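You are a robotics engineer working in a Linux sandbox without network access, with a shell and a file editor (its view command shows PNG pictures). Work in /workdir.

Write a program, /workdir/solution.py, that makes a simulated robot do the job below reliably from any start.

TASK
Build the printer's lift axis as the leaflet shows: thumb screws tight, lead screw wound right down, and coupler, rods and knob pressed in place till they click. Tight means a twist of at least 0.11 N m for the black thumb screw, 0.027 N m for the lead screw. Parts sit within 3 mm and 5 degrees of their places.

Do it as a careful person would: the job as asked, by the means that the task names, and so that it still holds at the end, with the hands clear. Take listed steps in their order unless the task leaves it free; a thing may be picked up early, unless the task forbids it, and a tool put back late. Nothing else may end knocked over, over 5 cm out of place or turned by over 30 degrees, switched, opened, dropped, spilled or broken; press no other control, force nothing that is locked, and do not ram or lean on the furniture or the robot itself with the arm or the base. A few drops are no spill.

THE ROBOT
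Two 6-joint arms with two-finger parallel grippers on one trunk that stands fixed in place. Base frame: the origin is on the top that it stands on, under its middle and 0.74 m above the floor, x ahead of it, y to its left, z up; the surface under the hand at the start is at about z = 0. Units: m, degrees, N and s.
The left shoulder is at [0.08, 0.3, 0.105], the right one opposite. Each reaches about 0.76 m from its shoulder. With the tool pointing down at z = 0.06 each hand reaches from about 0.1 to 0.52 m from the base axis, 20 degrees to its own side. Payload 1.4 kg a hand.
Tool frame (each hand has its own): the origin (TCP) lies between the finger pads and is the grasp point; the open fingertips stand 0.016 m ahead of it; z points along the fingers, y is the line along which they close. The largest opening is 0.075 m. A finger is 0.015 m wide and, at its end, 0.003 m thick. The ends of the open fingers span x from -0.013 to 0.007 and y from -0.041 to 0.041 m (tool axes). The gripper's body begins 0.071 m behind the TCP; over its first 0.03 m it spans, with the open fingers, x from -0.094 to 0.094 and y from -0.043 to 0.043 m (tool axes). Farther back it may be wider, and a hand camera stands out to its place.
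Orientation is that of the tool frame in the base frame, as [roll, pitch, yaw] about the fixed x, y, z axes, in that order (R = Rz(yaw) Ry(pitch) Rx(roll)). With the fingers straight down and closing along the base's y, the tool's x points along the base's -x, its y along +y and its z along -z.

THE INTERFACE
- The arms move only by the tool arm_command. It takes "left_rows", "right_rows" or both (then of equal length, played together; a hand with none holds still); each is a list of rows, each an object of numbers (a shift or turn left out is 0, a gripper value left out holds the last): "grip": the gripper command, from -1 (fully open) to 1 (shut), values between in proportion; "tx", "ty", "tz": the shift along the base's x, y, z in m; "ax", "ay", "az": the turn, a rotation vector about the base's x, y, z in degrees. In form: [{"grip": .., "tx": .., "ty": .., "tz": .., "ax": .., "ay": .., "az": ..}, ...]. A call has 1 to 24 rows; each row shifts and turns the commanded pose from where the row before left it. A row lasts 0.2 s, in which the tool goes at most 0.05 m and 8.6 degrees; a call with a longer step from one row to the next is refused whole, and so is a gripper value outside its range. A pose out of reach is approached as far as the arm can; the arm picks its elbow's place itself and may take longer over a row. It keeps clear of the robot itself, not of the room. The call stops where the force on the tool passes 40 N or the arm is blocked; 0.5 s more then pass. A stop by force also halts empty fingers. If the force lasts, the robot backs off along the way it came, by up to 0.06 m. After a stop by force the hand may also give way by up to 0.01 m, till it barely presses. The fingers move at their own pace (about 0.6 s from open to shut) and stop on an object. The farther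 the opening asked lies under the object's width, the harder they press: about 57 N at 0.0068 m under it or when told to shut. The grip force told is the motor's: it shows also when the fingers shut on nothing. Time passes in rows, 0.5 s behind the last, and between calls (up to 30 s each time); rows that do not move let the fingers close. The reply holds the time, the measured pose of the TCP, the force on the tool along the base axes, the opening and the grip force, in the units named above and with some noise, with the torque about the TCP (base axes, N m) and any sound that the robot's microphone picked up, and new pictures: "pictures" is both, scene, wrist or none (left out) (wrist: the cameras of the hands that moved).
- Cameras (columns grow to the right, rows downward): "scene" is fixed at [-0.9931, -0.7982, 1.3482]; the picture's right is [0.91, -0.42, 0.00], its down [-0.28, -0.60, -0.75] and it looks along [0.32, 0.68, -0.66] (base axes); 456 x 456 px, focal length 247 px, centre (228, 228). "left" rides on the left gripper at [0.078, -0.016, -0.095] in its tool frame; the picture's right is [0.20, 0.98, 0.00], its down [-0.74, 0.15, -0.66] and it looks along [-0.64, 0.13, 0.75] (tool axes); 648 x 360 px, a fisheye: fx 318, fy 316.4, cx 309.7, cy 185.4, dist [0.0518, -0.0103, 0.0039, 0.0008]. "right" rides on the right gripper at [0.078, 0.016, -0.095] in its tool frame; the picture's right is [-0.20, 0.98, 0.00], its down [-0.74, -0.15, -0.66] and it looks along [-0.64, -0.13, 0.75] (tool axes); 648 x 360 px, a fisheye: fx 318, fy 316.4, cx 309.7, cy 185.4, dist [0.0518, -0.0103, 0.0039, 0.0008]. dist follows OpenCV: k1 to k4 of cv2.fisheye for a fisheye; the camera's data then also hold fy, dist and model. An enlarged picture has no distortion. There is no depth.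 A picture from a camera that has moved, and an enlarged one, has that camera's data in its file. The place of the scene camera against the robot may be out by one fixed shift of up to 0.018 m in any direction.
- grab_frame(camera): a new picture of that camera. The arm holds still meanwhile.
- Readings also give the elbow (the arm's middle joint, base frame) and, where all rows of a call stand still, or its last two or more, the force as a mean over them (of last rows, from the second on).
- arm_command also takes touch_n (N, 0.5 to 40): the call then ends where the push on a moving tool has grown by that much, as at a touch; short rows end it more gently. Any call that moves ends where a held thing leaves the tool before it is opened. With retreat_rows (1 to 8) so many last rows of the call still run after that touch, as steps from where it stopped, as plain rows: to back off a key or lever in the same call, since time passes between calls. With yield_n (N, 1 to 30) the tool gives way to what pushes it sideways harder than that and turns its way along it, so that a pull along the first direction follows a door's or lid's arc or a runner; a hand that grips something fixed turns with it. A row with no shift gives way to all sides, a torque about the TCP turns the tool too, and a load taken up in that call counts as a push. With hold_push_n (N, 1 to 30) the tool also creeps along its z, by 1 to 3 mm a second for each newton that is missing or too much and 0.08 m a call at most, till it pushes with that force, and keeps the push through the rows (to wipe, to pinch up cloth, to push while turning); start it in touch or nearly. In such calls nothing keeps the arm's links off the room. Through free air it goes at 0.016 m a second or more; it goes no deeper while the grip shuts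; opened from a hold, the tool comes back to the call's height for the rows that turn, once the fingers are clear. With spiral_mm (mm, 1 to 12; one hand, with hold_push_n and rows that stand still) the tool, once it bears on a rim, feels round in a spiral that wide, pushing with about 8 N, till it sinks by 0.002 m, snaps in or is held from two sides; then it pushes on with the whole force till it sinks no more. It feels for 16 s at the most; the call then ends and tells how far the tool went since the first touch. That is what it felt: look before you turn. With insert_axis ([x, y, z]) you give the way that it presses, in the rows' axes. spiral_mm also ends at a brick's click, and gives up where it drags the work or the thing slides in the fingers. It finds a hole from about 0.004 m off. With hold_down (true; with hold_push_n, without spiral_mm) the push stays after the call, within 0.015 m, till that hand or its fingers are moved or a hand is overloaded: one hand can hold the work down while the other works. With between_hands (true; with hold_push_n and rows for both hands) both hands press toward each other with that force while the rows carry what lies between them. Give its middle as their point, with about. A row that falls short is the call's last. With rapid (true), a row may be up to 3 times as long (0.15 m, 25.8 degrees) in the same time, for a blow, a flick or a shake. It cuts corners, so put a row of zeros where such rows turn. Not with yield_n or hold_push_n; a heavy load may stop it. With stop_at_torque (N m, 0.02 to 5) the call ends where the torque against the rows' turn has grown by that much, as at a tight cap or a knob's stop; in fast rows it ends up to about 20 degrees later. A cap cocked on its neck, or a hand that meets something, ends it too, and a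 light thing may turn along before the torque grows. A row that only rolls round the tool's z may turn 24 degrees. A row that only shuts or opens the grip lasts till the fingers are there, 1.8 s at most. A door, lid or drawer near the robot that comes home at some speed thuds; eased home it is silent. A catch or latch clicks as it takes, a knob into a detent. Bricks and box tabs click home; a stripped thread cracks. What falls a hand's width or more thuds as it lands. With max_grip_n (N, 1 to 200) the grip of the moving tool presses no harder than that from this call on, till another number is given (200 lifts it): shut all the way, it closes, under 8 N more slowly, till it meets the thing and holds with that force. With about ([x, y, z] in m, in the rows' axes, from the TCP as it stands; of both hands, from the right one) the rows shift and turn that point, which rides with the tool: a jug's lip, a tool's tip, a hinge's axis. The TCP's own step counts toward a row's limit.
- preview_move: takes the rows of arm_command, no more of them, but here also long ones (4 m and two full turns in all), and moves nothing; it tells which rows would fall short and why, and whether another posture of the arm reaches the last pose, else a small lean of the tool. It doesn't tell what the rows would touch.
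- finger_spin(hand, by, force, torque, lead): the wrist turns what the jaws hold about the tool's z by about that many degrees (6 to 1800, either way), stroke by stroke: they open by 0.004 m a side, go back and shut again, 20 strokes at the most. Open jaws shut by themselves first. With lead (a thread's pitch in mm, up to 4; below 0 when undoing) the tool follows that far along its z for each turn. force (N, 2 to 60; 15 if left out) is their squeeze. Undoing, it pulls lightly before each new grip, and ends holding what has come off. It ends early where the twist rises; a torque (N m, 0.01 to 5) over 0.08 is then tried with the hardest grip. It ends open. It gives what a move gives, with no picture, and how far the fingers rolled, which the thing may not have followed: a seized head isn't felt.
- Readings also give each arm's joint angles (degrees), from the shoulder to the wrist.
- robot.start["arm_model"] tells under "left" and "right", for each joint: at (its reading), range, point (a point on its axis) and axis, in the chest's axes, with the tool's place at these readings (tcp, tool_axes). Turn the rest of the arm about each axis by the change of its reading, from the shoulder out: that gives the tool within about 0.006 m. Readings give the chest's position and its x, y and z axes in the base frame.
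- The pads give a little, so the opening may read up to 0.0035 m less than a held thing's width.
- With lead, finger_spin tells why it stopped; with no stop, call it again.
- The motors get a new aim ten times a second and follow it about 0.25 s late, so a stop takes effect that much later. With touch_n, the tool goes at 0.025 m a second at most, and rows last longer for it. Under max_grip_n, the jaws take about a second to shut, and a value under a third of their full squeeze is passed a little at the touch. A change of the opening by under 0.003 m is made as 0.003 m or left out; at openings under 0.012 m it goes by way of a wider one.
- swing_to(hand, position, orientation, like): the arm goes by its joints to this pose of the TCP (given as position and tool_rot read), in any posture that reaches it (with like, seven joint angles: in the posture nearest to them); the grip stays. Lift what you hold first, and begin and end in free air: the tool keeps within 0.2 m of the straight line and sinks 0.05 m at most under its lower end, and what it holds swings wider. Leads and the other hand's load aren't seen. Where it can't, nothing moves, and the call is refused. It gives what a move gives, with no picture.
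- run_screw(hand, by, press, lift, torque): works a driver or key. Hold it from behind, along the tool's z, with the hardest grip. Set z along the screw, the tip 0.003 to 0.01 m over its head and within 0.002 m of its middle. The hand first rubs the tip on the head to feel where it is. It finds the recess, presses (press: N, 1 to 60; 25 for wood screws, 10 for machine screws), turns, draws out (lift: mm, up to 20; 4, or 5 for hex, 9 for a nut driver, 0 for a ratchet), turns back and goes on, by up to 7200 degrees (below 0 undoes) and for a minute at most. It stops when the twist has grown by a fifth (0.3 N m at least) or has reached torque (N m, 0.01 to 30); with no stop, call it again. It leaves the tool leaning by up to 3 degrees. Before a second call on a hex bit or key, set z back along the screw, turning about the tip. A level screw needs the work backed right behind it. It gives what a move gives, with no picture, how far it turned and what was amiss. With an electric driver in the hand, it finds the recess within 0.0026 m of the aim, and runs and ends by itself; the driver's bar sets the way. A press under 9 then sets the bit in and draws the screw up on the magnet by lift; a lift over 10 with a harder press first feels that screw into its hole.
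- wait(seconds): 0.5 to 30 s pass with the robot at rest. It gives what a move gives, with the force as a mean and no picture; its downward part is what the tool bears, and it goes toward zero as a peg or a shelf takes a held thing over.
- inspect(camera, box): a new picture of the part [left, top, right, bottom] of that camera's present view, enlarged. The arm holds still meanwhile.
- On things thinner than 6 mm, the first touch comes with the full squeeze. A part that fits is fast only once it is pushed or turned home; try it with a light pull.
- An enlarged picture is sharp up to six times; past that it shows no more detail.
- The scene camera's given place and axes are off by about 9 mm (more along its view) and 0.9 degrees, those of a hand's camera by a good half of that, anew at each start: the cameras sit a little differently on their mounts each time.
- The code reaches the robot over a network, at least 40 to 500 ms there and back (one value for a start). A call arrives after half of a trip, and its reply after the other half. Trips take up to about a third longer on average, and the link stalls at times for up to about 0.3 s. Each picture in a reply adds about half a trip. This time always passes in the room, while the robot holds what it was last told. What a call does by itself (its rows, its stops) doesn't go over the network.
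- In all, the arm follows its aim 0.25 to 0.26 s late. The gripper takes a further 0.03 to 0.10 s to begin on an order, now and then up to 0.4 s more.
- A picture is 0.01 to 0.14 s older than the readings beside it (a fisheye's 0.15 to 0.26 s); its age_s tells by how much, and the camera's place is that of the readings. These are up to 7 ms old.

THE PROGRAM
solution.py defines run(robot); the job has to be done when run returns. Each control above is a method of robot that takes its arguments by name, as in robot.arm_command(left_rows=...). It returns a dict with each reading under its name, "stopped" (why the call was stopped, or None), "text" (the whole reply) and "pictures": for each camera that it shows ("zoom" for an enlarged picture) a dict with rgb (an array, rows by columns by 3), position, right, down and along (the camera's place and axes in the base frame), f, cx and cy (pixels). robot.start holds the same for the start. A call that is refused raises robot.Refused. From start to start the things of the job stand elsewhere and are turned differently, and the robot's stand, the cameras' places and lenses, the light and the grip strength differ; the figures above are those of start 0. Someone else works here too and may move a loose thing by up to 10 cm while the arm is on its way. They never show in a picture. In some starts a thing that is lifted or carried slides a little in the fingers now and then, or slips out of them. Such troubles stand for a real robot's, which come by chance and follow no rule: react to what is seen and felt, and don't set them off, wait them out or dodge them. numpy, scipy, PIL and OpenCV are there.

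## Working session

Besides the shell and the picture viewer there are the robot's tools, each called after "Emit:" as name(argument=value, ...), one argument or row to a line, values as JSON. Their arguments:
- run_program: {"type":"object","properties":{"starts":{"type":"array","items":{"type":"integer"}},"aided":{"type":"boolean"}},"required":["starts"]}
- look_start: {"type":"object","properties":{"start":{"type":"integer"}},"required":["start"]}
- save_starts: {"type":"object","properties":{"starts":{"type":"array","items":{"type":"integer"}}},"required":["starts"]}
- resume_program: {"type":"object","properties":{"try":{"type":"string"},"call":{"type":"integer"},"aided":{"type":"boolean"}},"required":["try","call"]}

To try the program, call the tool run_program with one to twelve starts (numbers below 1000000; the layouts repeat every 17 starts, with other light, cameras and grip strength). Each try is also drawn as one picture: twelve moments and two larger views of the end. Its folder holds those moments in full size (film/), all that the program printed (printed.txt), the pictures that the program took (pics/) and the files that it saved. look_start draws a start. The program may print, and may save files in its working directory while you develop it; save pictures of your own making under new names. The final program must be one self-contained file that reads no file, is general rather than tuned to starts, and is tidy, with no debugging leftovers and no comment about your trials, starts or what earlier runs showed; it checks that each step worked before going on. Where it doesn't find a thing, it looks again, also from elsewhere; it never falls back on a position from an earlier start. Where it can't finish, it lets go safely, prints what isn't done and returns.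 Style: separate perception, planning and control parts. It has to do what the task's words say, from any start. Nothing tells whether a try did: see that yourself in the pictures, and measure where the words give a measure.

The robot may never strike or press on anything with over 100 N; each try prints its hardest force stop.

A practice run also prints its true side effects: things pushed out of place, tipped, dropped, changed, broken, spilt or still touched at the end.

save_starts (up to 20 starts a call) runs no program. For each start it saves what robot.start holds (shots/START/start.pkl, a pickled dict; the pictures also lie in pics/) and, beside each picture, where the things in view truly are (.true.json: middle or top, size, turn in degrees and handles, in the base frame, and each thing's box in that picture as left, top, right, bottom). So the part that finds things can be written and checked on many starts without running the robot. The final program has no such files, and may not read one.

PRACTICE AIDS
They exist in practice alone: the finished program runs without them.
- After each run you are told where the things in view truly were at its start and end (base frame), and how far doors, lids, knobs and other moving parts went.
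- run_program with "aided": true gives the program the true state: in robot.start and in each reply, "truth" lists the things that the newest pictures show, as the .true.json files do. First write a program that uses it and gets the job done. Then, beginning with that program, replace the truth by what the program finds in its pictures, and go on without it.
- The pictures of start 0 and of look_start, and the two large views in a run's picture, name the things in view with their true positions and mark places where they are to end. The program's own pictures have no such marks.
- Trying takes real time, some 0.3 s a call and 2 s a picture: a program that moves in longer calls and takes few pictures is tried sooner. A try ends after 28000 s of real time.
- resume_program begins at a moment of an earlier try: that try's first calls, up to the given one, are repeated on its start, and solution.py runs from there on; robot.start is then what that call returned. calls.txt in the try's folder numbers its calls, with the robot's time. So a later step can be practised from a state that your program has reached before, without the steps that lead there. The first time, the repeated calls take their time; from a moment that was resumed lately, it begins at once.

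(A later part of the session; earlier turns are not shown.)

```bash
cd /workdir; cat dev/src/c_robot.py dev/src/d_edges.py
```

```text
# ======================================================================================
# Model of the robot
# ======================================================================================

HANDS = ('left', 'right')
SIDE = {'left': 1, 'right': -1}
OTHER = {'left': 'right', 'right': 'left'}
LINKS = np.array([[0.06, 0, 0.064], [0.02, 0, 0.041], [0, 0, 0.264], [-0.06, 0, 0.245],
                  [0, 0, 0.074], [0, 0, 0.035], [0.044, 0, 0.1314]])
JOINT_AXES = (2, 1, 1, 1, 0, 2)
LOWEST = np.array([-148.0, -88, 25, -88, -88, -118])
HIGHEST = np.array([173.0, 118, 175, 88, 88, 118])
DOWN = frame(np.diag([-1.0, 1.0, -1.0]))
FULL_OPENING = 0.0748
PINCH = np.array([-1.0, 0.0, 9.0]) * MM
STIFFNESS = np.radians([80.0, 80, 80, 10, 10, 10])


def camera_of(hand):
    return hand + ' camera'


def shoulder(hand):
    return np.array([LINKS[0, 0], 0.3 * SIDE[hand], 0.0])


def joints_of(hand, reported):
    """The six joint angles of the model from the seven of a reading."""
    q = np.array(reported, float)[[0, 1, 3, 4, 5, 6]] - [0, 0, 0, 0, 90, 0]
    return q * [-SIDE[hand], 1, 1, 1, -SIDE[hand], -SIDE[hand]]


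def chain(hand, q):
    """Frames of the six joints and of the tool; q may hold many postures."""
    q = np.radians(q)
    frames = np.zeros(q.shape[:-1] + (7, 4, 4))
    frames[..., range(4), range(4)] = 1
    frames[..., :3, 3] = LINKS
    frames[..., 0, 1, 3] = shoulder(hand)[1]
    for j, axis in enumerate(JOINT_AXES):
        a, b = (axis + 1) % 3, (axis + 2) % 3
        frames[..., j, a, a] = frames[..., j, b, b] = np.cos(q[..., j])
        frames[..., j, b, a] = np.sin(q[..., j])
        frames[..., j, a, b] = -frames[..., j, b, a]
    for j in range(1, 7):
        frames[..., j, :, :] = frames[..., j - 1, :, :] @ frames[..., j, :, :]
    return frames


def tool_at(hand, q):
    return chain(hand, q)[..., 6, :, :]


def joint_twists(frames):
    """How each joint (columns) moves the tool, as twists in the base frame."""
    axes = np.array([frames[j, :3, axis] for j, axis in enumerate(JOINT_AXES)])
    return np.c_[np.cross(frames[:6, :3, 3], axes), axes].T


def solve_joints(hand, T):
    """Joint angles for tool poses; NaN where the arm is too short."""
    R = T[..., :3, :3]
    wrist = T[..., :3, 3] - R @ (LINKS[5] + LINKS[6]) - shoulder(hand)
    base = np.arctan2(wrist[..., 1], wrist[..., 0])
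    cos, sin = np.cos(base)[..., None], np.sin(base)[..., None]
    ahead, aside = cos * R[..., 0, :] + sin * R[..., 1, :], cos * R[..., 1, :] - sin * R[..., 0, :]
    pitch = np.arctan2(ahead[..., 2], R[..., 2, 2]) % (2 * np.pi)
    u = np.hypot(wrist[..., 0], wrist[..., 1]) - LINKS[1, 0] - LINKS[4, 2] * np.sin(pitch)
    v = wrist[..., 2] - LINKS[0, 2] - LINKS[1, 2] - LINKS[4, 2] * np.cos(pitch)
    upper, fore = LINKS[2, 2], norm(LINKS[3])
    bend = (u * u + v * v - upper ** 2 - fore ** 2) / (2 * upper * fore)
    bend = np.arccos(np.where(np.abs(bend) < 1, bend, np.nan))
    lift = np.arctan2(u, v) - np.arctan2(fore * np.sin(bend), upper + fore * np.cos(bend))
    elbow = bend + np.arctan2(-LINKS[3, 0], LINKS[3, 2])
    return np.degrees(np.stack([base, lift, elbow, pitch - lift - elbow,
                                -np.arcsin(np.clip(aside[..., 2], -1, 1)),
                                np.arctan2(aside[..., 0], aside[..., 1])], -1))


def wrist_reach(q):
    """How far the wrist is ahead of the shoulder's upright axis; near that axis the arm can't be steered."""
    upper, fore, hand = np.radians(np.cumsum(q[..., 1:4], -1)).T
    return (LINKS[1, 0] + LINKS[2, 2] * np.sin(upper) + LINKS[3, 2] * np.sin(fore) + LINKS[3, 0] * np.cos(fore)
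            + LINKS[4, 2] * np.sin(hand))


def weight_torques(frames, weights):
    """What weights (last joint that carries it, place, N) put on each joint, in N m."""
    torques = np.zeros(frames.shape[:-3] + (6,))
    for j, axis in enumerate(JOINT_AXES):
        lever = sum(np.asarray(weight)[..., None] * (place - frames[..., j, :3, 3])
                    for joint, place, weight in weights if joint >= j)
        direction = frames[..., j, :3, axis]
        torques[..., j] = direction[..., 1] * lever[..., 0] - direction[..., 0] * lever[..., 1]
    return torques


def load_torques(frames, load):
    return weight_torques(frames, [(5, frames[..., 6, :3, :] @ np.r_[PINCH, 1], load)])


def gravity_torques(frames, load):
    at = frames[..., :3, 3]
    links = [(j, (at[..., j, :] + at[..., j + 1, :]) / 2, weight) for j, weight in ((1, 12.8), (2, 9.8), (3, 4.6))]
    return weight_torques(frames, links + [(4, at[..., 5, :], 3.6), (5, frames[..., 6, :3, :] @ [-0.04, 0, -0.09, 1], 6.9)]
                          ) + load_torques(frames, load)


def yielding(hand, q, load):
    """How far the soft joints give way to a downward force between the fingers, in degrees."""
    return load_torques(chain(hand, q), load) / STIFFNESS


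def strongest_push(hand, q):
    """The downward push, in N, beyond which the motors' aim lies so far ahead that the arm counts as blocked."""
    give = tool_at(hand, q + yielding(hand, q, 1.0)) - tool_at(hand, q)
    return 0.085 / np.linalg.norm(give[..., :3, 3], axis=-1)


# A finger's cross-sections in mm: z, far edge in x, and outer face from the pad's plane.
FINGER_SECTIONS = np.array([[16.6, -7.0, 2.9], [-9.3, -31.0, 7.5], [-47.7, -66.0, 23.6], [-62.0, -92.0, 23.6]])
FINGER_FACE = 5.0


def finger_corners(opening, side, sections):
    return MM * np.array([[x, side * (y + opening / 2 / MM), z] for z, far, outer in sections
                          for x in (far, FINGER_FACE) for y in (0.0, outer)])


def finger_bodies(opening):
    return [Hull(finger_corners(opening, side, FINGER_SECTIONS[i:i + 2]), 'finger')
            for side in (-1, 1) for i in range(len(FINGER_SECTIONS) - 1)]


def finger_balls(opening):
    """Balls (x, y, z, radius) that fill the fingers, in the tool frame."""
    balls = []
    for z, count in ((14.6, 3), (9, 3), (2, 4), (-6, 4), (-15, 4), (-26, 4), (-39, 4), (-56, 5)):
        far, outer = (np.interp(-z, -FINGER_SECTIONS[:, 0], FINGER_SECTIONS[:, k]) for k in (1, 2))
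        radius = max(2.0, outer / 2)
        for x in np.linspace(far + 0.8 * radius, FINGER_FACE - 0.8 * radius, count):
            balls += [(x, side * (opening / 2 / MM + outer / 2), z, radius) for side in (-1, 1)]
    return np.array(balls) * MM


def hand_balls(hand):
    """Balls that fill the gripper's body and its camera, in the tool frame."""
    aside = -16 * SIDE[hand]
    rails = [(x, y, -84, 14) for x in (-82, -58, -32, -6) for y in (-34, -12, 12, 34)]
    racks = [(x, y, -66, 6) for x in (2, -10) for y in (-22, -11, 0, 11, 22)]
    body = [(-44, 0, z, 36) for z in (-112, -145, -180)]
    camera = [(x, aside, -108, 9) for x in (10, 30, 50)] + [(85, aside, -103, 22)]
    return np.array(racks + rails + body + camera) * MM


# Balls that fill the arm: the joint whose frame they ride in, and (x, y, z, radius) in mm.
ARM_BALLS = [(0, [(0, 0, -30, 42), (20, -15, 41, 40), (20, 15, 41, 40)]),
             (1, [(0, 0, z, 38) for z in (50, 100, 150, 205)] + [(0, 0, 264, 42)]),
             (2, [(-60, 0, z, 40) for z in (30, 100, 170, 245)]),
             (3, [(-55, 0, 30, 36), (-62, 0, 74, 40)])]
BELOW_ELBOW = 7


def arm_balls(frames, on_tool):
    """Balls of the whole arm at these frames, for one posture or many; on_tool come first."""
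    groups = [(6, on_tool)] + [(joint, np.array(balls) * MM) for joint, balls in ARM_BALLS]
    centres = [balls[:, :3] @ np.swapaxes(frames[..., joint, :3, :3], -1, -2) + frames[..., joint, None, :3, 3]
               for joint, balls in groups]
    return np.concatenate(centres, -2), np.concatenate([balls[:, 3] for _, balls in groups])


# ======================================================================================
# Perception
# ======================================================================================

class View:
    """A picture with its lens; points are given in the camera's own axes."""

    def __init__(self, picture, table_tint):
        self.rgb = np.ascontiguousarray(picture['rgb'])
        self.height, self.width = self.rgb.shape[:2]
        self.focal = np.array([picture['f'], picture.get('fy', picture['f'])], float)
        self.centre = np.array([picture['cx'], picture['cy']], float) - 0.5
        self.dist = picture.get('dist') if picture.get('model') == 'fisheye' else None
        self.table_tint = table_tint
        self.smooth = cv2.GaussianBlur(self.rgb.astype(np.float32), (0, 0), 0.8)

    def bend(self, angle):
        k, a2 = self.dist, angle * angle
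        return angle * (1 + a2 * (k[0] + a2 * (k[1] + a2 * (k[2] + a2 * k[3]))))

    def project(self, points):
        points = np.asarray(points, float)
        if self.dist is None:
            return self.centre + self.focal * points[..., :2] / np.maximum(points[..., 2:], 1e-4)
        r = np.maximum(np.linalg.norm(points[..., :2], axis=-1, keepdims=True), 1e-9)
        return self.centre + self.focal * points[..., :2] / r * self.bend(np.arctan2(r, points[..., 2:]))

    def rays(self, pixels):
        xy = (np.asarray(pixels, float) - self.centre) / self.focal
        if self.dist is None:
            return unit(np.concatenate([xy, np.ones_like(xy[..., :1])], -1))
        r = np.maximum(np.linalg.norm(xy, axis=-1, keepdims=True), 1e-9)
        angle = r.copy()
        for _ in range(6):
            angle = angle * r / self.bend(angle)
        return np.concatenate([xy / r * np.sin(angle), np.cos(angle)], -1)

    def holds(self, pixels, border=3):
        return ((pixels >= border) & (pixels < np.array([self.width, self.height]) - 1 - border)).all(-1)

    def sample(self, pixels):
        pixels = pixels.astype(np.float32)
        return cv2.remap(self.smooth, pixels[..., 0], pixels[..., 1], cv2.INTER_LINEAR,
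                         borderMode=cv2.BORDER_REPLICATE)

    def tones(self, rgb):
        """Redness and blueness against the table's wood, and the logarithm of brightness."""
        return tones_of(rgb) - np.r_[self.table_tint, 0.0]


def tones_of(rgb):
    log = np.log(np.asarray(rgb, np.float32) + 4)
    return np.stack([log[..., 0] - log[..., 1], log[..., 2] - log[..., 1], log.mean(-1)], -1)


def step(value, width):
    return 0.5 + 0.5 * np.tanh(value / width)


def likeness(colour, tones, at_rim=False):
    """How well the tones suit a material, from 0 to 1; near its rim a shiny part mirrors the table."""
    red, blue = tones[..., 0], tones[..., 1]
    if colour == 'teal':
        return step(-0.42 - red, 0.12) * step(0.72 - blue, 0.1)
    if colour in ('orange', 'red'):
        return step(red - 0.36, 0.12)
    if colour == 'blue':
        return step(blue - (0.2 if at_rim else 0.62), 0.15)
    if colour == 'gold':
        return step(-0.25 - blue, 0.12) * step(0.4 - red, 0.1)
    if colour in ('dark', 'slate', 'white', 'alloy'):
        return step(red + 0.42, 0.1) * step(0.25 - red, 0.1) * step(blue + 0.2, 0.1) * step(0.7 - blue, 0.1)
    return np.ones(red.shape, np.float32)


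VIVID = ('teal', 'orange', 'red', 'blue', 'gold')


class Outline:
    """Samples on a model's visible edges, with the material on either side of each and the side that is outside."""

    def __init__(self, points, tangents, before, after, outside, weight):
        self.points, self.tangents, self.outside, self.weight = points, tangents, outside, weight
        self.before, self.after = before, after

    def select(self, keep):
        return Outline(*(values[keep] for values in (self.points, self.tangents, self.before, self.after, self.outside, self.weight)))


def trace(bodies, rays):
    """Distance, material and face normal that each ray from the camera meets first."""
    depth, normal = np.full(len(rays), np.inf), np.zeros((len(rays), 3))
    material = np.full(len(rays), '', dtype='U8')
    for solids, T in bodies:
        eye, local = inverse(T)[:3, 3], rays @ T[:3, :3]
        for solid in solids:
            t, face = solid.cast(eye, local)
            near = t < depth
            if near.any():
                depth[near], material[near] = t[near], solid.colour
                normal[near] = solid.normals[face[near]] @ T[:3, :3].T
                if solid.holes:
                    flat = np.flatnonzero(near & (face >= len(solid.normals) - 2))
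                    material[flat[solid.in_hole(eye + t[flat, None] * local[flat], face[flat])]] = 'hole'
    return depth, material, normal


def visible_outline(solids, T, spacing, others=(), screens=()):
    """The edges of a part at T. Others are known bodies; nothing in front of screens counts."""
    eye = inverse(T)[:3, 3]
    points, tangents = [], []
    for solid in solids:
        p, t = solid.edges(eye, spacing)
        distance = np.linalg.norm(p - eye, axis=1)
        seen = np.ones(len(p), bool)
        for other in solids:
            if other is not solid:
                seen &= other.cast(eye, unit(p - eye))[0] > distance - 0.9 * MM
        points.append(p[seen])
        tangents.append(t[seen])
    points, tangents = np.vstack(points), np.vstack(tangents)
    P = apply(T, points)
    distance = np.linalg.norm(P, axis=1)
    across = unit(np.cross(P, tangents @ T[:3, :3].T)) * 0.7 * MM
    seen = np.ones(len(P), bool)
    for side in (-1, 1):
        rays = unit(P + side * across)
        seen &= trace(others, rays)[0] > distance - 3 * MM
        seen &= trace(screens, unit(P + 2 * side * across))[0] > distance + 4 * MM
    d0, before, n0 = trace([(solids, T), *others], unit(P - across))
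    d1, after, n1 = trace([(solids, T), *others], unit(P + across))
    drop = np.minimum(d1, 9) - np.minimum(d0, 9)
    crease = before == after
    seen &= ~(crease & (((n0 * n1).sum(1) > 0.8) | (before == '') | (before == 'hole')))
    weight = np.where(crease, 0.35, np.where((before == 'hole') | (after == 'hole'), 0.5, 1.0))
    return Outline(points, tangents, before, after, np.sign(drop) * (np.abs(drop) > 0.004), weight).select(seen)


def edge_scores(view, outline, pixels, normals, reach):
    """For each sample, how much each place along its normal looks like its edge."""
    pitch = max(1.0, reach / 24)
    offsets = np.arange(-int(reach / pitch) - 3, int(reach / pitch) + 4) * pitch
    lines = pixels[:, None] + offsets[:, None] * normals[:, None]
    along = normals[:, None, ::-1] * [-2.0, 2.0]
    rgb = (view.sample(lines) + view.sample(lines + along) + view.sample(lines - along)) / 3
    log = np.log(rgb + 25)
    slope = np.sqrt(((log[:, 4:-2] - log[:, 2:-4]) ** 2).mean(-1))
    tones = view.tones(rgb)
    before, after = tones[:, :-6], tones[:, 6:]
    gate = np.ones(slope.shape, np.float32)
    for own, other, inner, outer in ((outline.before, outline.after, before, after),
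                                     (outline.after, outline.before, after, before)):
        for colour in set(own) - {'', 'hole'}:
            rows = own == colour
            gate[rows] *= 0.04 + 0.96 * likeness(colour, inner[rows], at_rim=True)
            rows = rows & (other != colour) & (other != 'hole')
            contrast = inner[rows] - outer[rows]
            if colour in VIVID:
                gate[rows] *= 1 - 0.9 * likeness(colour, outer[rows])
            elif colour in ('dark', 'slate'):
                plain = ~np.isin(other[rows], (*VIVID, 'dark'))[:, None]
                gate[rows] *= np.where(plain, 0.03 + 0.97 * step(-0.1 - contrast[..., 2], 0.1), 1)
            elif colour in ('white', 'alloy'):
                bare = (other[rows] == '')[:, None]
                gate[rows] *= np.where(bare, 0.25 + 0.75 * step(contrast[..., 1] - 0.03, 0.04), 1)
    peak = np.zeros(slope.shape, bool)
    peak[:, 1:-1] = (slope[:, 1:-1] >= slope[:, :-2]) & (slope[:, 1:-1] > slope[:, 2:])
    bend = np.ones_like(slope)
    bend[:, 1:-1] = np.maximum(2 * slope[:, 1:-1] - slope[:, :-2] - slope[:, 2:], 1e-6)
    places = np.tile(offsets[3:-3], (len(slope), 1))
    places[:, 1:-1] += pitch * np.clip((slope[:, 2:] - slope[:, :-2]) / (2 * bend[:, 1:-1]), -0.5, 0.5)
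    score = peak * gate * slope ** 2 / (slope ** 2 + 0.06 ** 2) * np.minimum(1, 0.5 + 2 * slope)
    return places, score * view.holds(lines[:, 3:-3], 1), pitch


def edge_motion(view, outline, T):
    """Pixels and normals of the samples, and how a twist of the part and a swelling of its outline move them along these."""
    P = apply(T, outline.points)
    pixels = view.project(P)
    gradient = np.stack([(view.project(P + 1e-5 * e) - pixels) / 1e-5 for e in np.eye(3)], -1)
    across = unit(np.cross(P, outline.tangents @ T[:3, :3].T))
    direction = np.einsum('nij,nj->ni', gradient, outline.tangents @ T[:3, :3].T)
    normals = unit(direction[:, ::-1] * [-1, 1])
    normals *= np.sign(np.einsum('ni,nij,nj->n', normals, gradient, across))[:, None]
    g = np.einsum('ni,nij->nj', normals, gradient) @ T[:3, :3]
    usable = view.holds(pixels) & (P[:, 2] > 0.02) & (np.linalg.norm(direction, axis=1) * P[:, 2] > 0.15 * view.focal[0])
    return pixels, normals, np.c_[g, np.cross(outline.points, g), outline.outside * np.linalg.norm(g, axis=1)], usable


class Fit:
    """A part's pose in the camera, the information on its twist, and the share of edges found."""

    def __init__(self, pose, information, support, samples):
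        self.pose, self.information, self.support, self.samples = pose, information, support, samples

    def merit(self):
        return self.support * self.samples / (self.samples + 15)


def fit_edges(view, outline_at, guess, covariance, roughness=0.2 * MM):
    """Moves a model from its guessed pose until its edges lie on those of the picture."""
    T, rng, covariance = guess, np.random.default_rng(0), np.pad(covariance, (0, 1))
    covariance[6, 6] = (0.6 * roughness) ** 2
    prior = np.linalg.inv(covariance)
    failed = Fit(guess, np.zeros((6, 6)), 0.0, 0)
    reach = None
    for _ in range(6):
        outline = outline_at(T)
        pixels, normals, J, usable = edge_motion(view, outline, T)
        if usable.sum() < 12:
            return failed
        outline, pixels, normals, J = outline.select(usable), pixels[usable], normals[usable], J[usable]
        scale = view.focal[0] / norm(apply(T, outline.points.mean(0)))
        fine = max(0.6, roughness * scale)
        first = reach is None
        if first:
            reach = float(np.clip(2.5 * np.sqrt(((J @ covariance) * J).sum(1)).mean(), 5 * fine, 150))
        last = not first and reach <= 5 * fine
        places, score, pitch = edge_scores(view, outline, pixels, normals, reach)
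        offset = np.r_[to_twist(inverse(guess) @ T), 0.0]
        blur = max(fine, reach / 10)
        starts = [np.zeros(7)]
        if first:
            starts += best_twists(places, score, pitch, outline.weight, J, covariance, blur, rng)
        results = [settle(places, score, outline.weight, J, prior, offset, d,
                          (2 * blur, blur, blur, max(fine, blur / 2)), fine) for d in starts]
        d, _, information, support = max(results, key=lambda r: r[1])
        T = T @ from_twist(d)
        if last:
            break
        reach = max(5 * fine, reach / 3)
    information -= np.outer(information[6], information[6]) / (information[6, 6] + prior[6, 6])
    return Fit(T, information[:6, :6], support, len(J))


def best_twists(places, score, pitch, weight, J, covariance, blur, rng):
    """The most promising of many random twists."""
    width = 2 * int(1.2 * blur / pitch) + 1
    field = cv2.blur(cv2.dilate(score.astype(np.float32), np.ones((1, width))), (width, 1))
    field[:, [0, -1]] = 0
    rows = np.arange(len(J))[::max(1, len(J) // 150)]
    draws = rng.standard_normal((3000, 7))
    twists = draws @ np.linalg.cholesky(covariance).T
    columns = np.clip(np.rint(twists @ J[rows].T / pitch).astype(int) + score.shape[1] // 2, 0, score.shape[1] - 1)
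    merit = field[rows, columns] @ weight[rows] / weight[rows].sum() - 0.002 * (draws ** 2).sum(1)
    return list(twists[np.argsort(-merit)[:8]])


def settle(places, score, weight, J, prior, offset, d, widths, fine):
    """Alternates between choosing an edge for each sample and solving for the twist."""
    rows = np.arange(len(J))
    share = min(1.0, 14 / weight.sum())
    for width in (*widths, widths[-1]):
        pull = score * np.exp(-0.5 * ((places - (J @ d)[:, None]) / width) ** 2)
        best = pull.argmax(1)
        strength = pull[rows, best]
        w = weight * strength / (strength + 0.15) * share / (0.6 * fine) ** 2
        information = J.T @ (J * w[:, None])
        d = np.linalg.solve(information + prior, J.T @ (w * places[rows, best]) - prior @ offset)
    merit = strength @ weight / weight.sum() - 0.002 * (d + offset) @ prior @ (d + offset)
    hit = (score * (np.abs(places - (J @ d)[:, None]) < 2 * fine)).max(1) > 0.12
    return d, merit, information, float(hit @ weight / weight.sum())
```

```bash
cd /workdir; cat dev/src/e_belief.py dev/src/f_eyes.py
```

```text
class Belief:
    """A Kalman filter over the arms' errors and the poses of the cameras and parts.

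    Each frame rides on a parent: the base, a hand or another part. An arm moves as if its stand
    were a little off its place, and a joint's true angle is its reading plus an offset, a sag under
    weight, its play, and a rest that changes with posture.
    """

    JOINT_ERRORS = np.array([[1.5, 0.6, 0.6, 3.5, 3.5, 3.5], [0.0, 0.04, 0.06, 0.3, 0.4, 0.3],
                             [0.06, 0.03, 0.03, 0.05, 0.06, 0.06], [0.06, 0.04, 0.04, 0.07, 0.08, 0.1]])
    USUAL_ERRORS = np.array([np.zeros(6), [0.0, 0.06, 0.06, 0.45, 0.6, 0.2],
                             [-0.13, -0.02, -0.01, -0.02, -0.03, -0.05], np.zeros(6)])

    def __init__(self):
        self.covariance = np.zeros((0, 0))
        self.slots, self.parent, self.local = {}, {}, {}
        self.errors, self.reading, self.play, self.load = {}, {}, {}, {}
        for hand in HANDS:
            self.allot(hand, np.diag(self.JOINT_ERRORS.ravel() ** 2))
            self.errors[hand] = self.USUAL_ERRORS.copy()
            self.put(hand + ' stand', 'base', shift(*shoulder(hand)) @ turn(Y, -0.7), spread([16, 6, 6], [0.6, 0.7, 0.1]))
            self.play[hand], self.load[hand] = np.zeros(6), 0.0

    def allot(self, name, covariance):
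        if name not in self.slots:
            size = len(self.covariance)
            self.slots[name] = slice(size, size + len(covariance))
            self.covariance = np.pad(self.covariance, (0, len(covariance)))
        slot = self.slots[name]
        self.covariance[slot, :] = self.covariance[:, slot] = 0
        self.covariance[slot, slot] = covariance

    def put(self, name, parent, pose, covariance):
        self.allot(name, covariance)
        self.parent[name], self.local[name] = parent, pose

    def loosen(self, name, covariance):
        self.covariance[self.slots[name], self.slots[name]] += covariance

    def note_joints(self, hand, q, play=None):
        change = q - self.reading.get(hand, q)
        self.reading[hand] = q
        self.play[hand] = played(self.play[hand], change) if play is None else play
        kept = np.exp(-max(0.0, norm(change) - 0.2) / 60)
        rest = slice(self.slots[hand].stop - 6, self.slots[hand].stop)
        self.errors[hand][3] *= kept
        self.covariance[rest, :] *= kept
        self.covariance[:, rest] *= kept
        self.covariance[rest, rest] += (1 - kept ** 2) * np.diag(self.JOINT_ERRORS[3] ** 2)

    def factors(self, hand, q, play):
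        ones = np.ones(np.shape(q))
        return np.stack([ones, gravity_torques(chain(hand, q), self.load[hand]), ones * play, ones], -2)

    def true_joints(self, hand):
        q = self.reading[hand]
        return q + (self.factors(hand, q, self.play[hand]) * self.errors[hand]).sum(-2)

    def readings_for(self, hand, q, play=0.0):
        """What the joints read when they truly stand at q."""
        near = q - self.errors[hand][0]
        return q - (self.factors(hand, near, play) * self.errors[hand]).sum(-2)

    def camera_then(self, hand, q, play):
        """Where a hand's camera stood at earlier readings, by all that is known now."""
        true = q + (self.factors(hand, q, play) * self.errors[hand])[:3].sum(0)
        return self.frames(hand, true)[6] @ self.local[camera_of(hand)], self.links(hand, true)

    def stand(self, hand):
        """Carries the arm from its drawn place to its true one."""
        return self.local[hand + ' stand'] @ shift(*-shoulder(hand))

    def frames(self, hand, q):
        return self.stand(hand) @ chain(hand, q)

    def links(self, hand, q):
        """Frames of the arm's bodies, which lead from the drawn shoulder to the true tool."""
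        tool = self.frames(hand, q)[..., 6, :, :]
        drawn = solve_joints(hand, tool)
        frames = chain(hand, np.where(np.isnan(drawn).any(-1, keepdims=True), q, drawn))
        frames[..., 6, :, :] = tool
        return frames

    def solve(self, hand, poses):
        return solve_joints(hand, inverse(self.stand(hand)) @ poses)

    def locate(self, name):
        """A frame's pose in the base frame, and how the filter's state moves it."""
        if name == 'base':
            return np.eye(4), np.zeros((6, len(self.covariance)))
        if name in HANDS:
            frames, J = self.frames(name, self.true_joints(name)), self.locate(name + ' stand')[1]
            factors = np.radians(self.factors(name, self.reading[name], self.play[name]))
            J[:, self.slots[name]] = np.hstack([joint_twists(frames) * f for f in factors])
            return frames[6], J
        T, J = self.locate(self.parent[name])
        T = T @ self.local[name]
        J[:, self.slots[name]] += adjoint(T)
        return T, J

    def pose(self, name):
        if name == 'base':
            return np.eye(4)
        if name in HANDS:
            return self.frames(name, self.true_joints(name))[6]
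        return self.pose(self.parent[name]) @ self.local[name]

    def relative(self, a, b):
        """The pose of b in a, with its Jacobian and covariance as a twist in b's axes."""
        (Ta, Ja), (Tb, Jb) = self.locate(a), self.locate(b)
        J = adjoint(inverse(Tb)) @ (Jb - Ja)
        return inverse(Ta) @ Tb, J, J @ self.covariance @ J.T

    def reframe(self, name, change):
        """Moves a frame by a known change in its own axes."""
        self.local[name], slot, carry = self.local[name] @ change, self.slots[name], adjoint(inverse(change))
        self.covariance[slot, :] = carry @ self.covariance[slot, :]
        self.covariance[:, slot] = self.covariance[:, slot] @ carry.T

    def snapshot(self):
        return copy.deepcopy(vars(self))

    def go_back(self, snapshot):
        vars(self).update(snapshot)

    def forget(self, name):
        self.parent.pop(name, None)
        self.local.pop(name, None)

    def parts(self):
        return [name for name in self.local if kind_of(name) in SHAPES]

    def held_by(self, hand):
        return next((name for name in self.parts() if self.parent[name] == hand), None)

    def hang(self, name, parent):
        """From now on the frame rides on another parent."""
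        self.local[name], J, _ = self.relative(parent, name)
        self.parent[name] = parent
        change = np.eye(len(self.covariance))
        change[self.slots[name]] = J
        self.covariance = change @ self.covariance @ change.T

    def absorb(self, J, prior, twist, information):
        """Takes in a relative pose that evidence has moved by twist from a prior of that spread."""
        cross = self.covariance @ J.T
        step = cross @ np.linalg.solve(prior, twist)
        self.covariance -= cross @ np.linalg.solve(np.eye(6) + information @ prior, information) @ cross.T
        self.covariance = (self.covariance + self.covariance.T) / 2
        for name, slot in self.slots.items():
            if name in HANDS:
                self.errors[name] = self.errors[name] + step[slot].reshape(4, 6)
            elif name in self.local:
                self.local[name] = self.local[name] @ from_twist(step[slot])

    def constrain(self, a, b, pose, information):
        """Takes in that b stands at this pose in a."""
        T, J, prior = self.relative(a, b)
        prior = prior + spread(0.01, 0.01)
        gain = prior @ np.linalg.solve(np.eye(6) + information @ prior, information)
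        self.absorb(J, prior, gain @ to_twist(inverse(T) @ pose), information)


def played(play, change):
    """Where the links lie within their play, from -1 to 1, after the motors turn by change."""
    return np.clip(play + np.sign(change) * np.maximum(np.abs(change) - 0.05, 0) / 0.15, -1, 1)


def picture_pose(picture):
    axes = np.array([picture['right'], picture['down'], picture['along']], float).T
    return frame(Rotation.from_matrix(axes).as_matrix(), picture['position'])


def table_tint(rgb):
    """The tones of the table's wood under a camera's colour cast."""
    tones = tones_of(cv2.blur(rgb, (5, 5)))[::4, ::4].reshape(-1, 3)
    wood = (tones[:, 0] > 0.05) & (tones[:, 0] < 0.45) & (tones[:, 1] < -0.25) & (tones[:, 1] > -0.8) & (tones[:, 2] > 3.8)
    return np.median(tones[wood, :2], 0) if wood.sum() > 50 else np.array([0.22, -0.45])


# A finger's silhouette as its camera sees it: ends (x, y from the pad, z) in mm, side, samples.
FINGER_EDGES = [((4.9, 3.12, 15.1), (4.9, 7.54, -9.3), 1, 18), ((4.9, 7.54, -9.3), (4.9, 23.6, -47.7), 1, 26),
                ((4.9, 23.6, -47.7), (4.9, 23.4, -56.0), 1, 4), ((3.9, 0, 16.6), (-7.1, 0, 16.6), -1, 8),
                ((-7.1, 0, 16.6), (-36.4, 1.7, -14.4), -1, 22), ((-36.4, 1.7, -14.4), (-57.5, 3.0, -39.4), -1, 12)]


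def finger_outline(opening, T):
    points, tangents, inside_first = [], [], []
    for side in (1, -1):
        for *ends, outward, count in FINGER_EDGES:
            a, b = ((np.array(end) * MM + [0, opening / 2, 0]) * [1, side, 1] for end in ends)
            p, t = along_line(a, b, norm(b - a) / count)
            across = np.cross(apply(T, p), t @ T[:3, :3].T) @ T[:3, :3]
            points.append(p)
            tangents.append(t)
            inside_first.append(across[:, 1] * side * outward > 0)
    first = np.concatenate(inside_first)
    return Outline(np.vstack(points), np.vstack(tangents), np.where(first, 'dark', ''),
                   np.where(first, '', 'dark'), np.zeros(len(first)), np.ones(len(first)))


class Shot:
    """A wide picture with the readings of both arms at that time."""

    def __init__(self, hand, view, belief, link):
        self.hand, self.view = hand, view
        self.readings = {side: (belief.reading[side].copy(), belief.play[side].copy(), link.opening(side)) for side in HANDS}


def ring_strengths(view, face, radii):
    """How plain an edge runs round the middle of a flat face, at each of these radii."""
    around, across = np.radians(np.arange(0, 360, 6)), np.arange(-0.6, 0.61, 0.15) * MM
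    radius = np.add.outer(radii, across).reshape(-1, 1)
    points = np.stack(np.broadcast_arrays(radius * np.cos(around), radius * np.sin(around), 0.0), -1)
    light = np.log(view.sample(view.project(apply(face, points))) + 12).reshape(len(radii), len(across), -1, 3)
    return np.percentile(np.linalg.norm(light[:, 4:] - light[:, :-4], axis=-1).max(1), 40, axis=1)


def ripple_strengths(view, pose, heights, bodies):
    """How plain the ripple of the lead screw's thread is at these heights along it; NaN where it is hidden."""
    around = np.radians(heading(inverse(pose)[:3, 3]) + np.arange(-50, 51, 10))[:, None]
    points = apply(pose, np.stack(np.broadcast_arrays(3.8 * MM * np.cos(around), 3.8 * MM * np.sin(around), heights), -1))
    pixels, window = view.project(points), (int(round(RIPPLE / (heights[1] - heights[0]))), 1)
    wave = np.log(view.sample(pixels).mean(-1) + 10) * np.exp(2j * np.pi * heights / RIPPLE)
    strength = np.hypot(*(cv2.blur(cv2.blur(part, window), window) for part in (wave.real.copy(), wave.imag.copy())))
    seen = trace(bodies, unit(points.reshape(-1, 3)))[0].reshape(wave.shape) > np.linalg.norm(points, axis=-1) - 0.002
    seen = cv2.erode((seen & view.holds(pixels)).astype(np.uint8), np.ones((3, 2 * window[0])))
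    return np.where(seen.sum(0) > 2, (strength * seen).sum(0) / np.maximum(seen.sum(0), 1), np.nan)


LEAST_SAMPLES = 18


class Eyes:
    """Takes pictures with the hands' cameras and measures things in them."""

    def __init__(self, link, belief):
        self.link, self.belief = link, belief
        self.tint, self.lens = {}, {}
        for hand in HANDS:
            picture = link.robot.start['pictures'][hand]
            self.tint[hand] = table_tint(picture['rgb'])
            self.lens[hand] = View(picture, self.tint[hand])
            mount = inverse(link.read_pose(hand)) @ picture_pose(picture)
            belief.put(camera_of(hand), hand, mount, spread(4, 0.45))
            belief.constrain('base', hand, link.read_pose(hand), np.linalg.inv(spread(9, 90)))

    def wide(self, hand):
        return View(self.link.picture(hand), self.tint[hand])

    def shot(self, hand):
        return Shot(hand, self.wide(hand), self.belief, self.link)

    def close(self, hand, points):
        """An enlarged picture that holds these points of the camera's frame, or None."""
        lens = self.lens[hand]
        pixels = lens.project(points)
        low, high = pixels.min(0) - 4, pixels.max(0) + 4
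        grow = np.maximum(0, np.maximum(54, 0.7 * (high - low).max()) - (high - low)) / 2
        low, high = np.maximum(low - grow, 0), np.minimum(high + grow, [lens.width, lens.height])
        if (high - low).min() < 20 or (points[:, 2] < 0.02).all():
            return None
        return View(self.link.picture(hand, [int(v) for v in (*low, *high)]), self.tint[hand])

    def surroundings(self, hand, name):
        """The other parts near a part, and the fingers, in a camera's frame."""
        to_camera = inverse(self.belief.pose(camera_of(hand)))
        centre = apply(to_camera @ self.belief.pose(name), middle_of(name))
        reach = norm(np.subtract(*bounds(shape_of(name)))) / 2
        others = []
        for other in self.belief.parts():
            if other != name:
                T = to_camera @ self.belief.pose(other)
                at = apply(T, middle_of(other))
                apart = norm(at - unit(centre) * np.clip(at @ unit(centre), 0, norm(centre) + 0.1))
                if apart < reach + norm(np.subtract(*bounds(shape_of(other)))) / 2:
                    others.append((shape_of(other), T))
        return others, [(finger_bodies(self.link.opening(h)), to_camera @ self.belief.pose(h)) for h in HANDS]

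    def outliner(self, hand, name):
        solids, around = shape_of(name), self.surroundings(hand, name)
        spacing = np.clip(norm(np.subtract(*bounds(solids))) / 45, 0.001, 0.0035)
        return lambda T: visible_outline(solids, T, spacing, *around)

    def fit(self, hand, name, view, outline_at, least_support):
        guess, J, prior = self.belief.relative(camera_of(hand), name)
        prior = 1.004 * prior + spread(0.08, 0.06)
        fit = fit_edges(view, outline_at, guess, prior, roughness_of(name))
        twist = to_twist(inverse(guess) @ fit.pose)
        surprise = float(np.sqrt(twist @ np.linalg.solve(prior, twist)))
        good = fit.support >= least_support and surprise < 7 if fit.samples >= LEAST_SAMPLES else None
        TRACE('fit', hand=hand, name=name, view=view, outline_at=outline_at, guess=guess, prior=prior, fit=fit, surprise=surprise, good=good)
        if good:
            cap = np.linalg.solve(np.eye(6) + fit.information @ (0.004 * prior), fit.information)
            self.belief.absorb(J, prior, twist, cap)
        return good

    def framed(self, hand, name, points=None):
        """An enlarged picture of the place where a part, or these points of it, should be."""
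        T, _, covariance = self.belief.relative(camera_of(hand), name)
        margin = min(0.03, 0.004 + 2 * np.sqrt(np.trace(covariance[:3, :3]) / 2))
        points = corners_of(shape_of(name)) if points is None else points
        return self.close(hand, (apply(T, points)[:, None] + margin * np.vstack([np.eye(3), -np.eye(3)])).reshape(-1, 3))

    def measure(self, hand, name, view=None, least_support=0.45):
        """Looks at a part where it should be; tells whether it is there, or None if that place is hidden."""
        outline_at, T = self.outliner(hand, name), self.belief.relative(camera_of(hand), name)[0]
        outline = outline_at(T)
        in_view = edge_motion(view or self.lens[hand], outline, T)[3]
        if in_view.sum() < LEAST_SAMPLES:
            return None
        view = view or self.framed(hand, name, outline.points[in_view])
        return view and self.fit(hand, name, view, outline_at, least_support)

    def track(self, hands, name, doubts):
        """Measures a part that may have moved by one of these growing amounts."""
        self.belief.loosen(name, doubts[0])
        results = [self.measure(hand, name) for hand in hands]
        if True in results or False not in results:
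            return True in results or None
        return any(self.hunt(hands, name, doubt) for doubt in doubts[1:])

    def hunt(self, hands, name, doubt):
        """Fits a part from many poses within a doubt, in all the cameras, and keeps the best."""
        before = self.belief.snapshot()
        self.belief.loosen(name, doubt)
        views = [(hand, self.framed(hand, name), self.outliner(hand, name)) for hand in hands]
        views = [view for view in views if view[1]]
        self.belief.go_back(before)
        sizes, axes = np.linalg.eigh(doubt)
        draws = np.random.default_rng(0).standard_normal((30, 6)) * np.linspace(0, 1.3, 30)[:, None] ** 0.5
        trials = []
        for draw, (hand, view, outline_at) in zip(draws, itertools.cycle(views)):
            pose = self.belief.relative(camera_of(hand), name)[0]
            fit = self.trial(hand, name, view, outline_at, from_twist(axes @ (np.sqrt(np.abs(sizes)) * draw)), doubt / 4)
            trials.append((fit.merit(), inverse(pose) @ fit.pose, hand))
        for merit, change, first in sorted(trials, key=lambda trial: -trial[0])[:3]:
            TRACE('hunt', name=name, merit=merit, change=(to_twist(change) * [1e3, 1e3, 1e3, 57.3, 57.3, 57.3]).round(1))
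            before = self.belief.snapshot()
            self.belief.reframe(name, change)
            self.belief.loosen(name, doubt / 4)
            results = [self.measure(hand, name, view, 0.5) for hand, view, _ in sorted(views, key=lambda view: view[0] != first)]
            if merit > 0.5 and True in results and (False not in results or merit > 0.65):
                return True
            self.belief.go_back(before)
        return False

    def trial(self, hand, name, view, outline_at, change, doubt):
        """Fits a part as if it stood changed from where the belief has it, and leaves the belief as it is."""
        pose, _, covariance = self.belief.relative(camera_of(hand), name)
        return fit_edges(view, outline_at, pose @ change, carried(inverse(change), covariance) + doubt, roughness_of(name))

    def identify(self, hand, name, least_support=0.55):
        """Finds how a part lies on the table, where the belief holds only the spot under its heart."""
        spot, reach = self.belief.relative(camera_of(hand), name)[0], reach_of(name) + 0.008
        box = np.array(list(itertools.product((-1, 1), (-1, 1), (0, 1)))) * [reach, reach, bounds(shape_of(name))[1][2]]
        view = self.close(hand, apply(spot, box))
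        if view is None:
            return False
        outline_at, trials = self.outliner(hand, name), []
        for rest in resting_poses(name):
            yaws = yaws_of(name, rest, 30)
            doubt = carried(inverse(rest), spread(0.1, [0.1, 0.1, 13 if len(yaws) > 1 else 0.1]))
            doubt += spread(0.1, [0.1, 2 * is_lying(rest) + 0.1, 0.1], heart_of(name))
            for yaw in yaws:
                fit = self.trial(hand, name, view, outline_at, turn(Z, yaw) @ rest, doubt)
                turned = yaw_of(inverse(spot) @ fit.pose @ inverse(rest)) if len(yaws) > 1 else 0.0
                trials.append((fit.merit() - 0.06 * (lean_of(rest) > 150), turn(Z, turned) @ rest, doubt))
        TRACE('identify', name=name, merits=sorted([(round(t[0], 2), round(lean_of(t[1])), round(yaw_of(t[1]))) for t in trials])[::-1][:4])
        _, change, doubt = max(trials, key=lambda trial: trial[0])
        self.belief.reframe(name, change)
        self.belief.loosen(name, doubt / 3)
        return self.measure(hand, name, view=view, least_support=least_support)

    def orient_stand(self, hand, view, holes):
        """Turns the stand in the belief so that its wide holes lie at the end where the rods are."""
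        stand, fingers = self.belief.relative(camera_of(hand), 'stand')[0], self.surroundings(hand, 'stand')[1]
        outline_at = lambda T: visible_outline(shape_of('rod'), T, 0.003, [(shape_of('stand'), stand)], fingers)
        ways = [np.eye(4), turn(Z, 180)]
        fits = [[fit_edges(view, outline_at, stand @ way @ hole, LOOSE_IN_HOLE) for hole in holes] for way in ways]
        TRACE('orient', merits=[[(round(fit.support, 2), fit.samples) for fit in these] for these in fits])
        self.belief.reframe('stand', ways[int(np.argmax([sum((fit.support - 0.35) * fit.samples for fit in these) for these in fits]))])

    def read_bore(self, hand, name):
        """Looks into an end of the coupler: whether its wide bore is at the upper end of its frame; None if unclear."""
        pose, length = self.belief.relative(camera_of(hand), name)[0], top_of(name)[2]
        eye = inverse(pose)[:3, 3]
        face = pose @ shift(z=length * (eye[2] > 0))
        view = abs(unit(inverse(face)[:3, 3])[2]) > 0.3 and self.framed(hand, name)
        if not view:
            return None
        narrow, wide = ring_strengths(view, face, np.array([3.5, 5.0]) * MM)
        TRACE('bore', narrow=narrow, wide=wide, angle=angle_between(inverse(face)[:3, 3], Z))
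        if max(narrow, wide) < 0.17 or 0.45 < wide / narrow < 0.8:
            return None
        return bool((wide > 0.6 * narrow) == (eye[2] > 0))

    def read_thread(self, hand, name, heights):
        """The strength of the thread's ripple at heights along the lead screw, or None."""
        view, (others, fingers) = self.framed(hand, name, np.outer(heights[::50], Z)), self.surroundings(hand, name)
        return view and ripple_strengths(view, self.belief.relative(camera_of(hand), name)[0], heights, others + fingers)

    def thread_rise(self, hand, name):
        """How much higher the lead screw's thread ends than the belief has it; None if that can't be seen."""
        rises = np.arange(-0.016, 0.04, 0.0001)
        strength = self.read_thread(hand, name, THREAD_END + rises)
        if strength is None or np.isfinite(strength).sum() < 200:
            return None
        level = 0.4 * np.nanpercentile(strength, 88)
        end = int(np.cumsum(np.nan_to_num(np.clip(strength / level - 1, -1, 1))).argmax())
        below, above = strength[max(0, end - 60):end - 10], strength[end + 15:end + 65]
        TRACE('thread', rise=rises[end] * 1e3, level=level, below=below.mean(), above=above.mean())
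        return rises[end] if len(below) == len(above) == 50 and below.mean() > 3 * above.mean() else None

    def thread_is_low(self, hand, name):
        """Whether the lead screw's thread lies at the lower end of its frame; None if unclear."""
        strength = self.read_thread(hand, name, np.arange(0, top_of(name)[2], 0.0001))
        low, high = (np.nan, np.nan) if strength is None else (strength[50:350].mean(), strength[-350:-50].mean())
        return bool(low > high) if max(low, high) > 2.5 * min(low, high) else None

    def teal_patches(self, hand, view):
        """Rays to the teal patches of a wide picture that are as large as the foot, largest first."""
        teal = likeness('teal', view.tones(cv2.blur(view.smooth, (3, 3)))) > 0.5
        _, _, stats, centres = cv2.connectedComponentsWithStats(teal.astype(np.uint8))
        camera, rays = self.belief.pose(camera_of(hand)), view.rays(centres[1:])
        falling = -rays @ camera[2, :3]
        distances = (camera[2, 3] - 0.02) / np.maximum(falling, 1e-3)
        areas = stats[1:, 4] * (distances / view.focal[0]) ** 2 * (falling > 0.5)
        return [rays[i] * distances[i] for i in np.argsort(-areas)[:2] if 0.003 < areas[i] < 0.02]

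    def spot_foot(self, hand, view):
        """Finds the foot in a wide picture while the arm's errors are not yet known."""
        camera = camera_of(hand)
        for patch in self.teal_patches(hand, view):
            before, new = self.belief.snapshot(), 'foot' not in self.belief.local
            if new:
                self.belief.put('foot', 'base', shift(*apply(self.belief.pose(camera), patch)[:2]), spread([80, 80, 0.1], 0.05))
            T = self.belief.relative(camera, 'foot')[0]
            sight, miss = unit(patch @ T[:3, :3]), unit(patch) * norm(apply(T, 0.02 * Z)) - apply(T, 0.02 * Z)
            if norm(miss) < 0.09:
                across = np.zeros((6, 6))
                across[:3, :3] = (np.eye(3) - np.outer(sight, sight)) / 0.005 ** 2
                self.belief.constrain(camera, 'foot', moved(T, miss), across)
                if self.identify(hand, 'foot', 0.62) if new else self.measure(hand, 'foot', least_support=0.62):
                    return True
            self.belief.go_back(before)
        return False

    def measure_fingers(self, hand):
        opening = self.link.opening(hand)
        T = inverse(self.belief.local[camera_of(hand)])
        view = self.close(hand, apply(T, finger_outline(opening, T).points * [1, 1.15, 1] + [0, 0, 0.006]))
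        return self.fit(hand, hand, view, lambda T: finger_outline(opening, T), 0.5)
```

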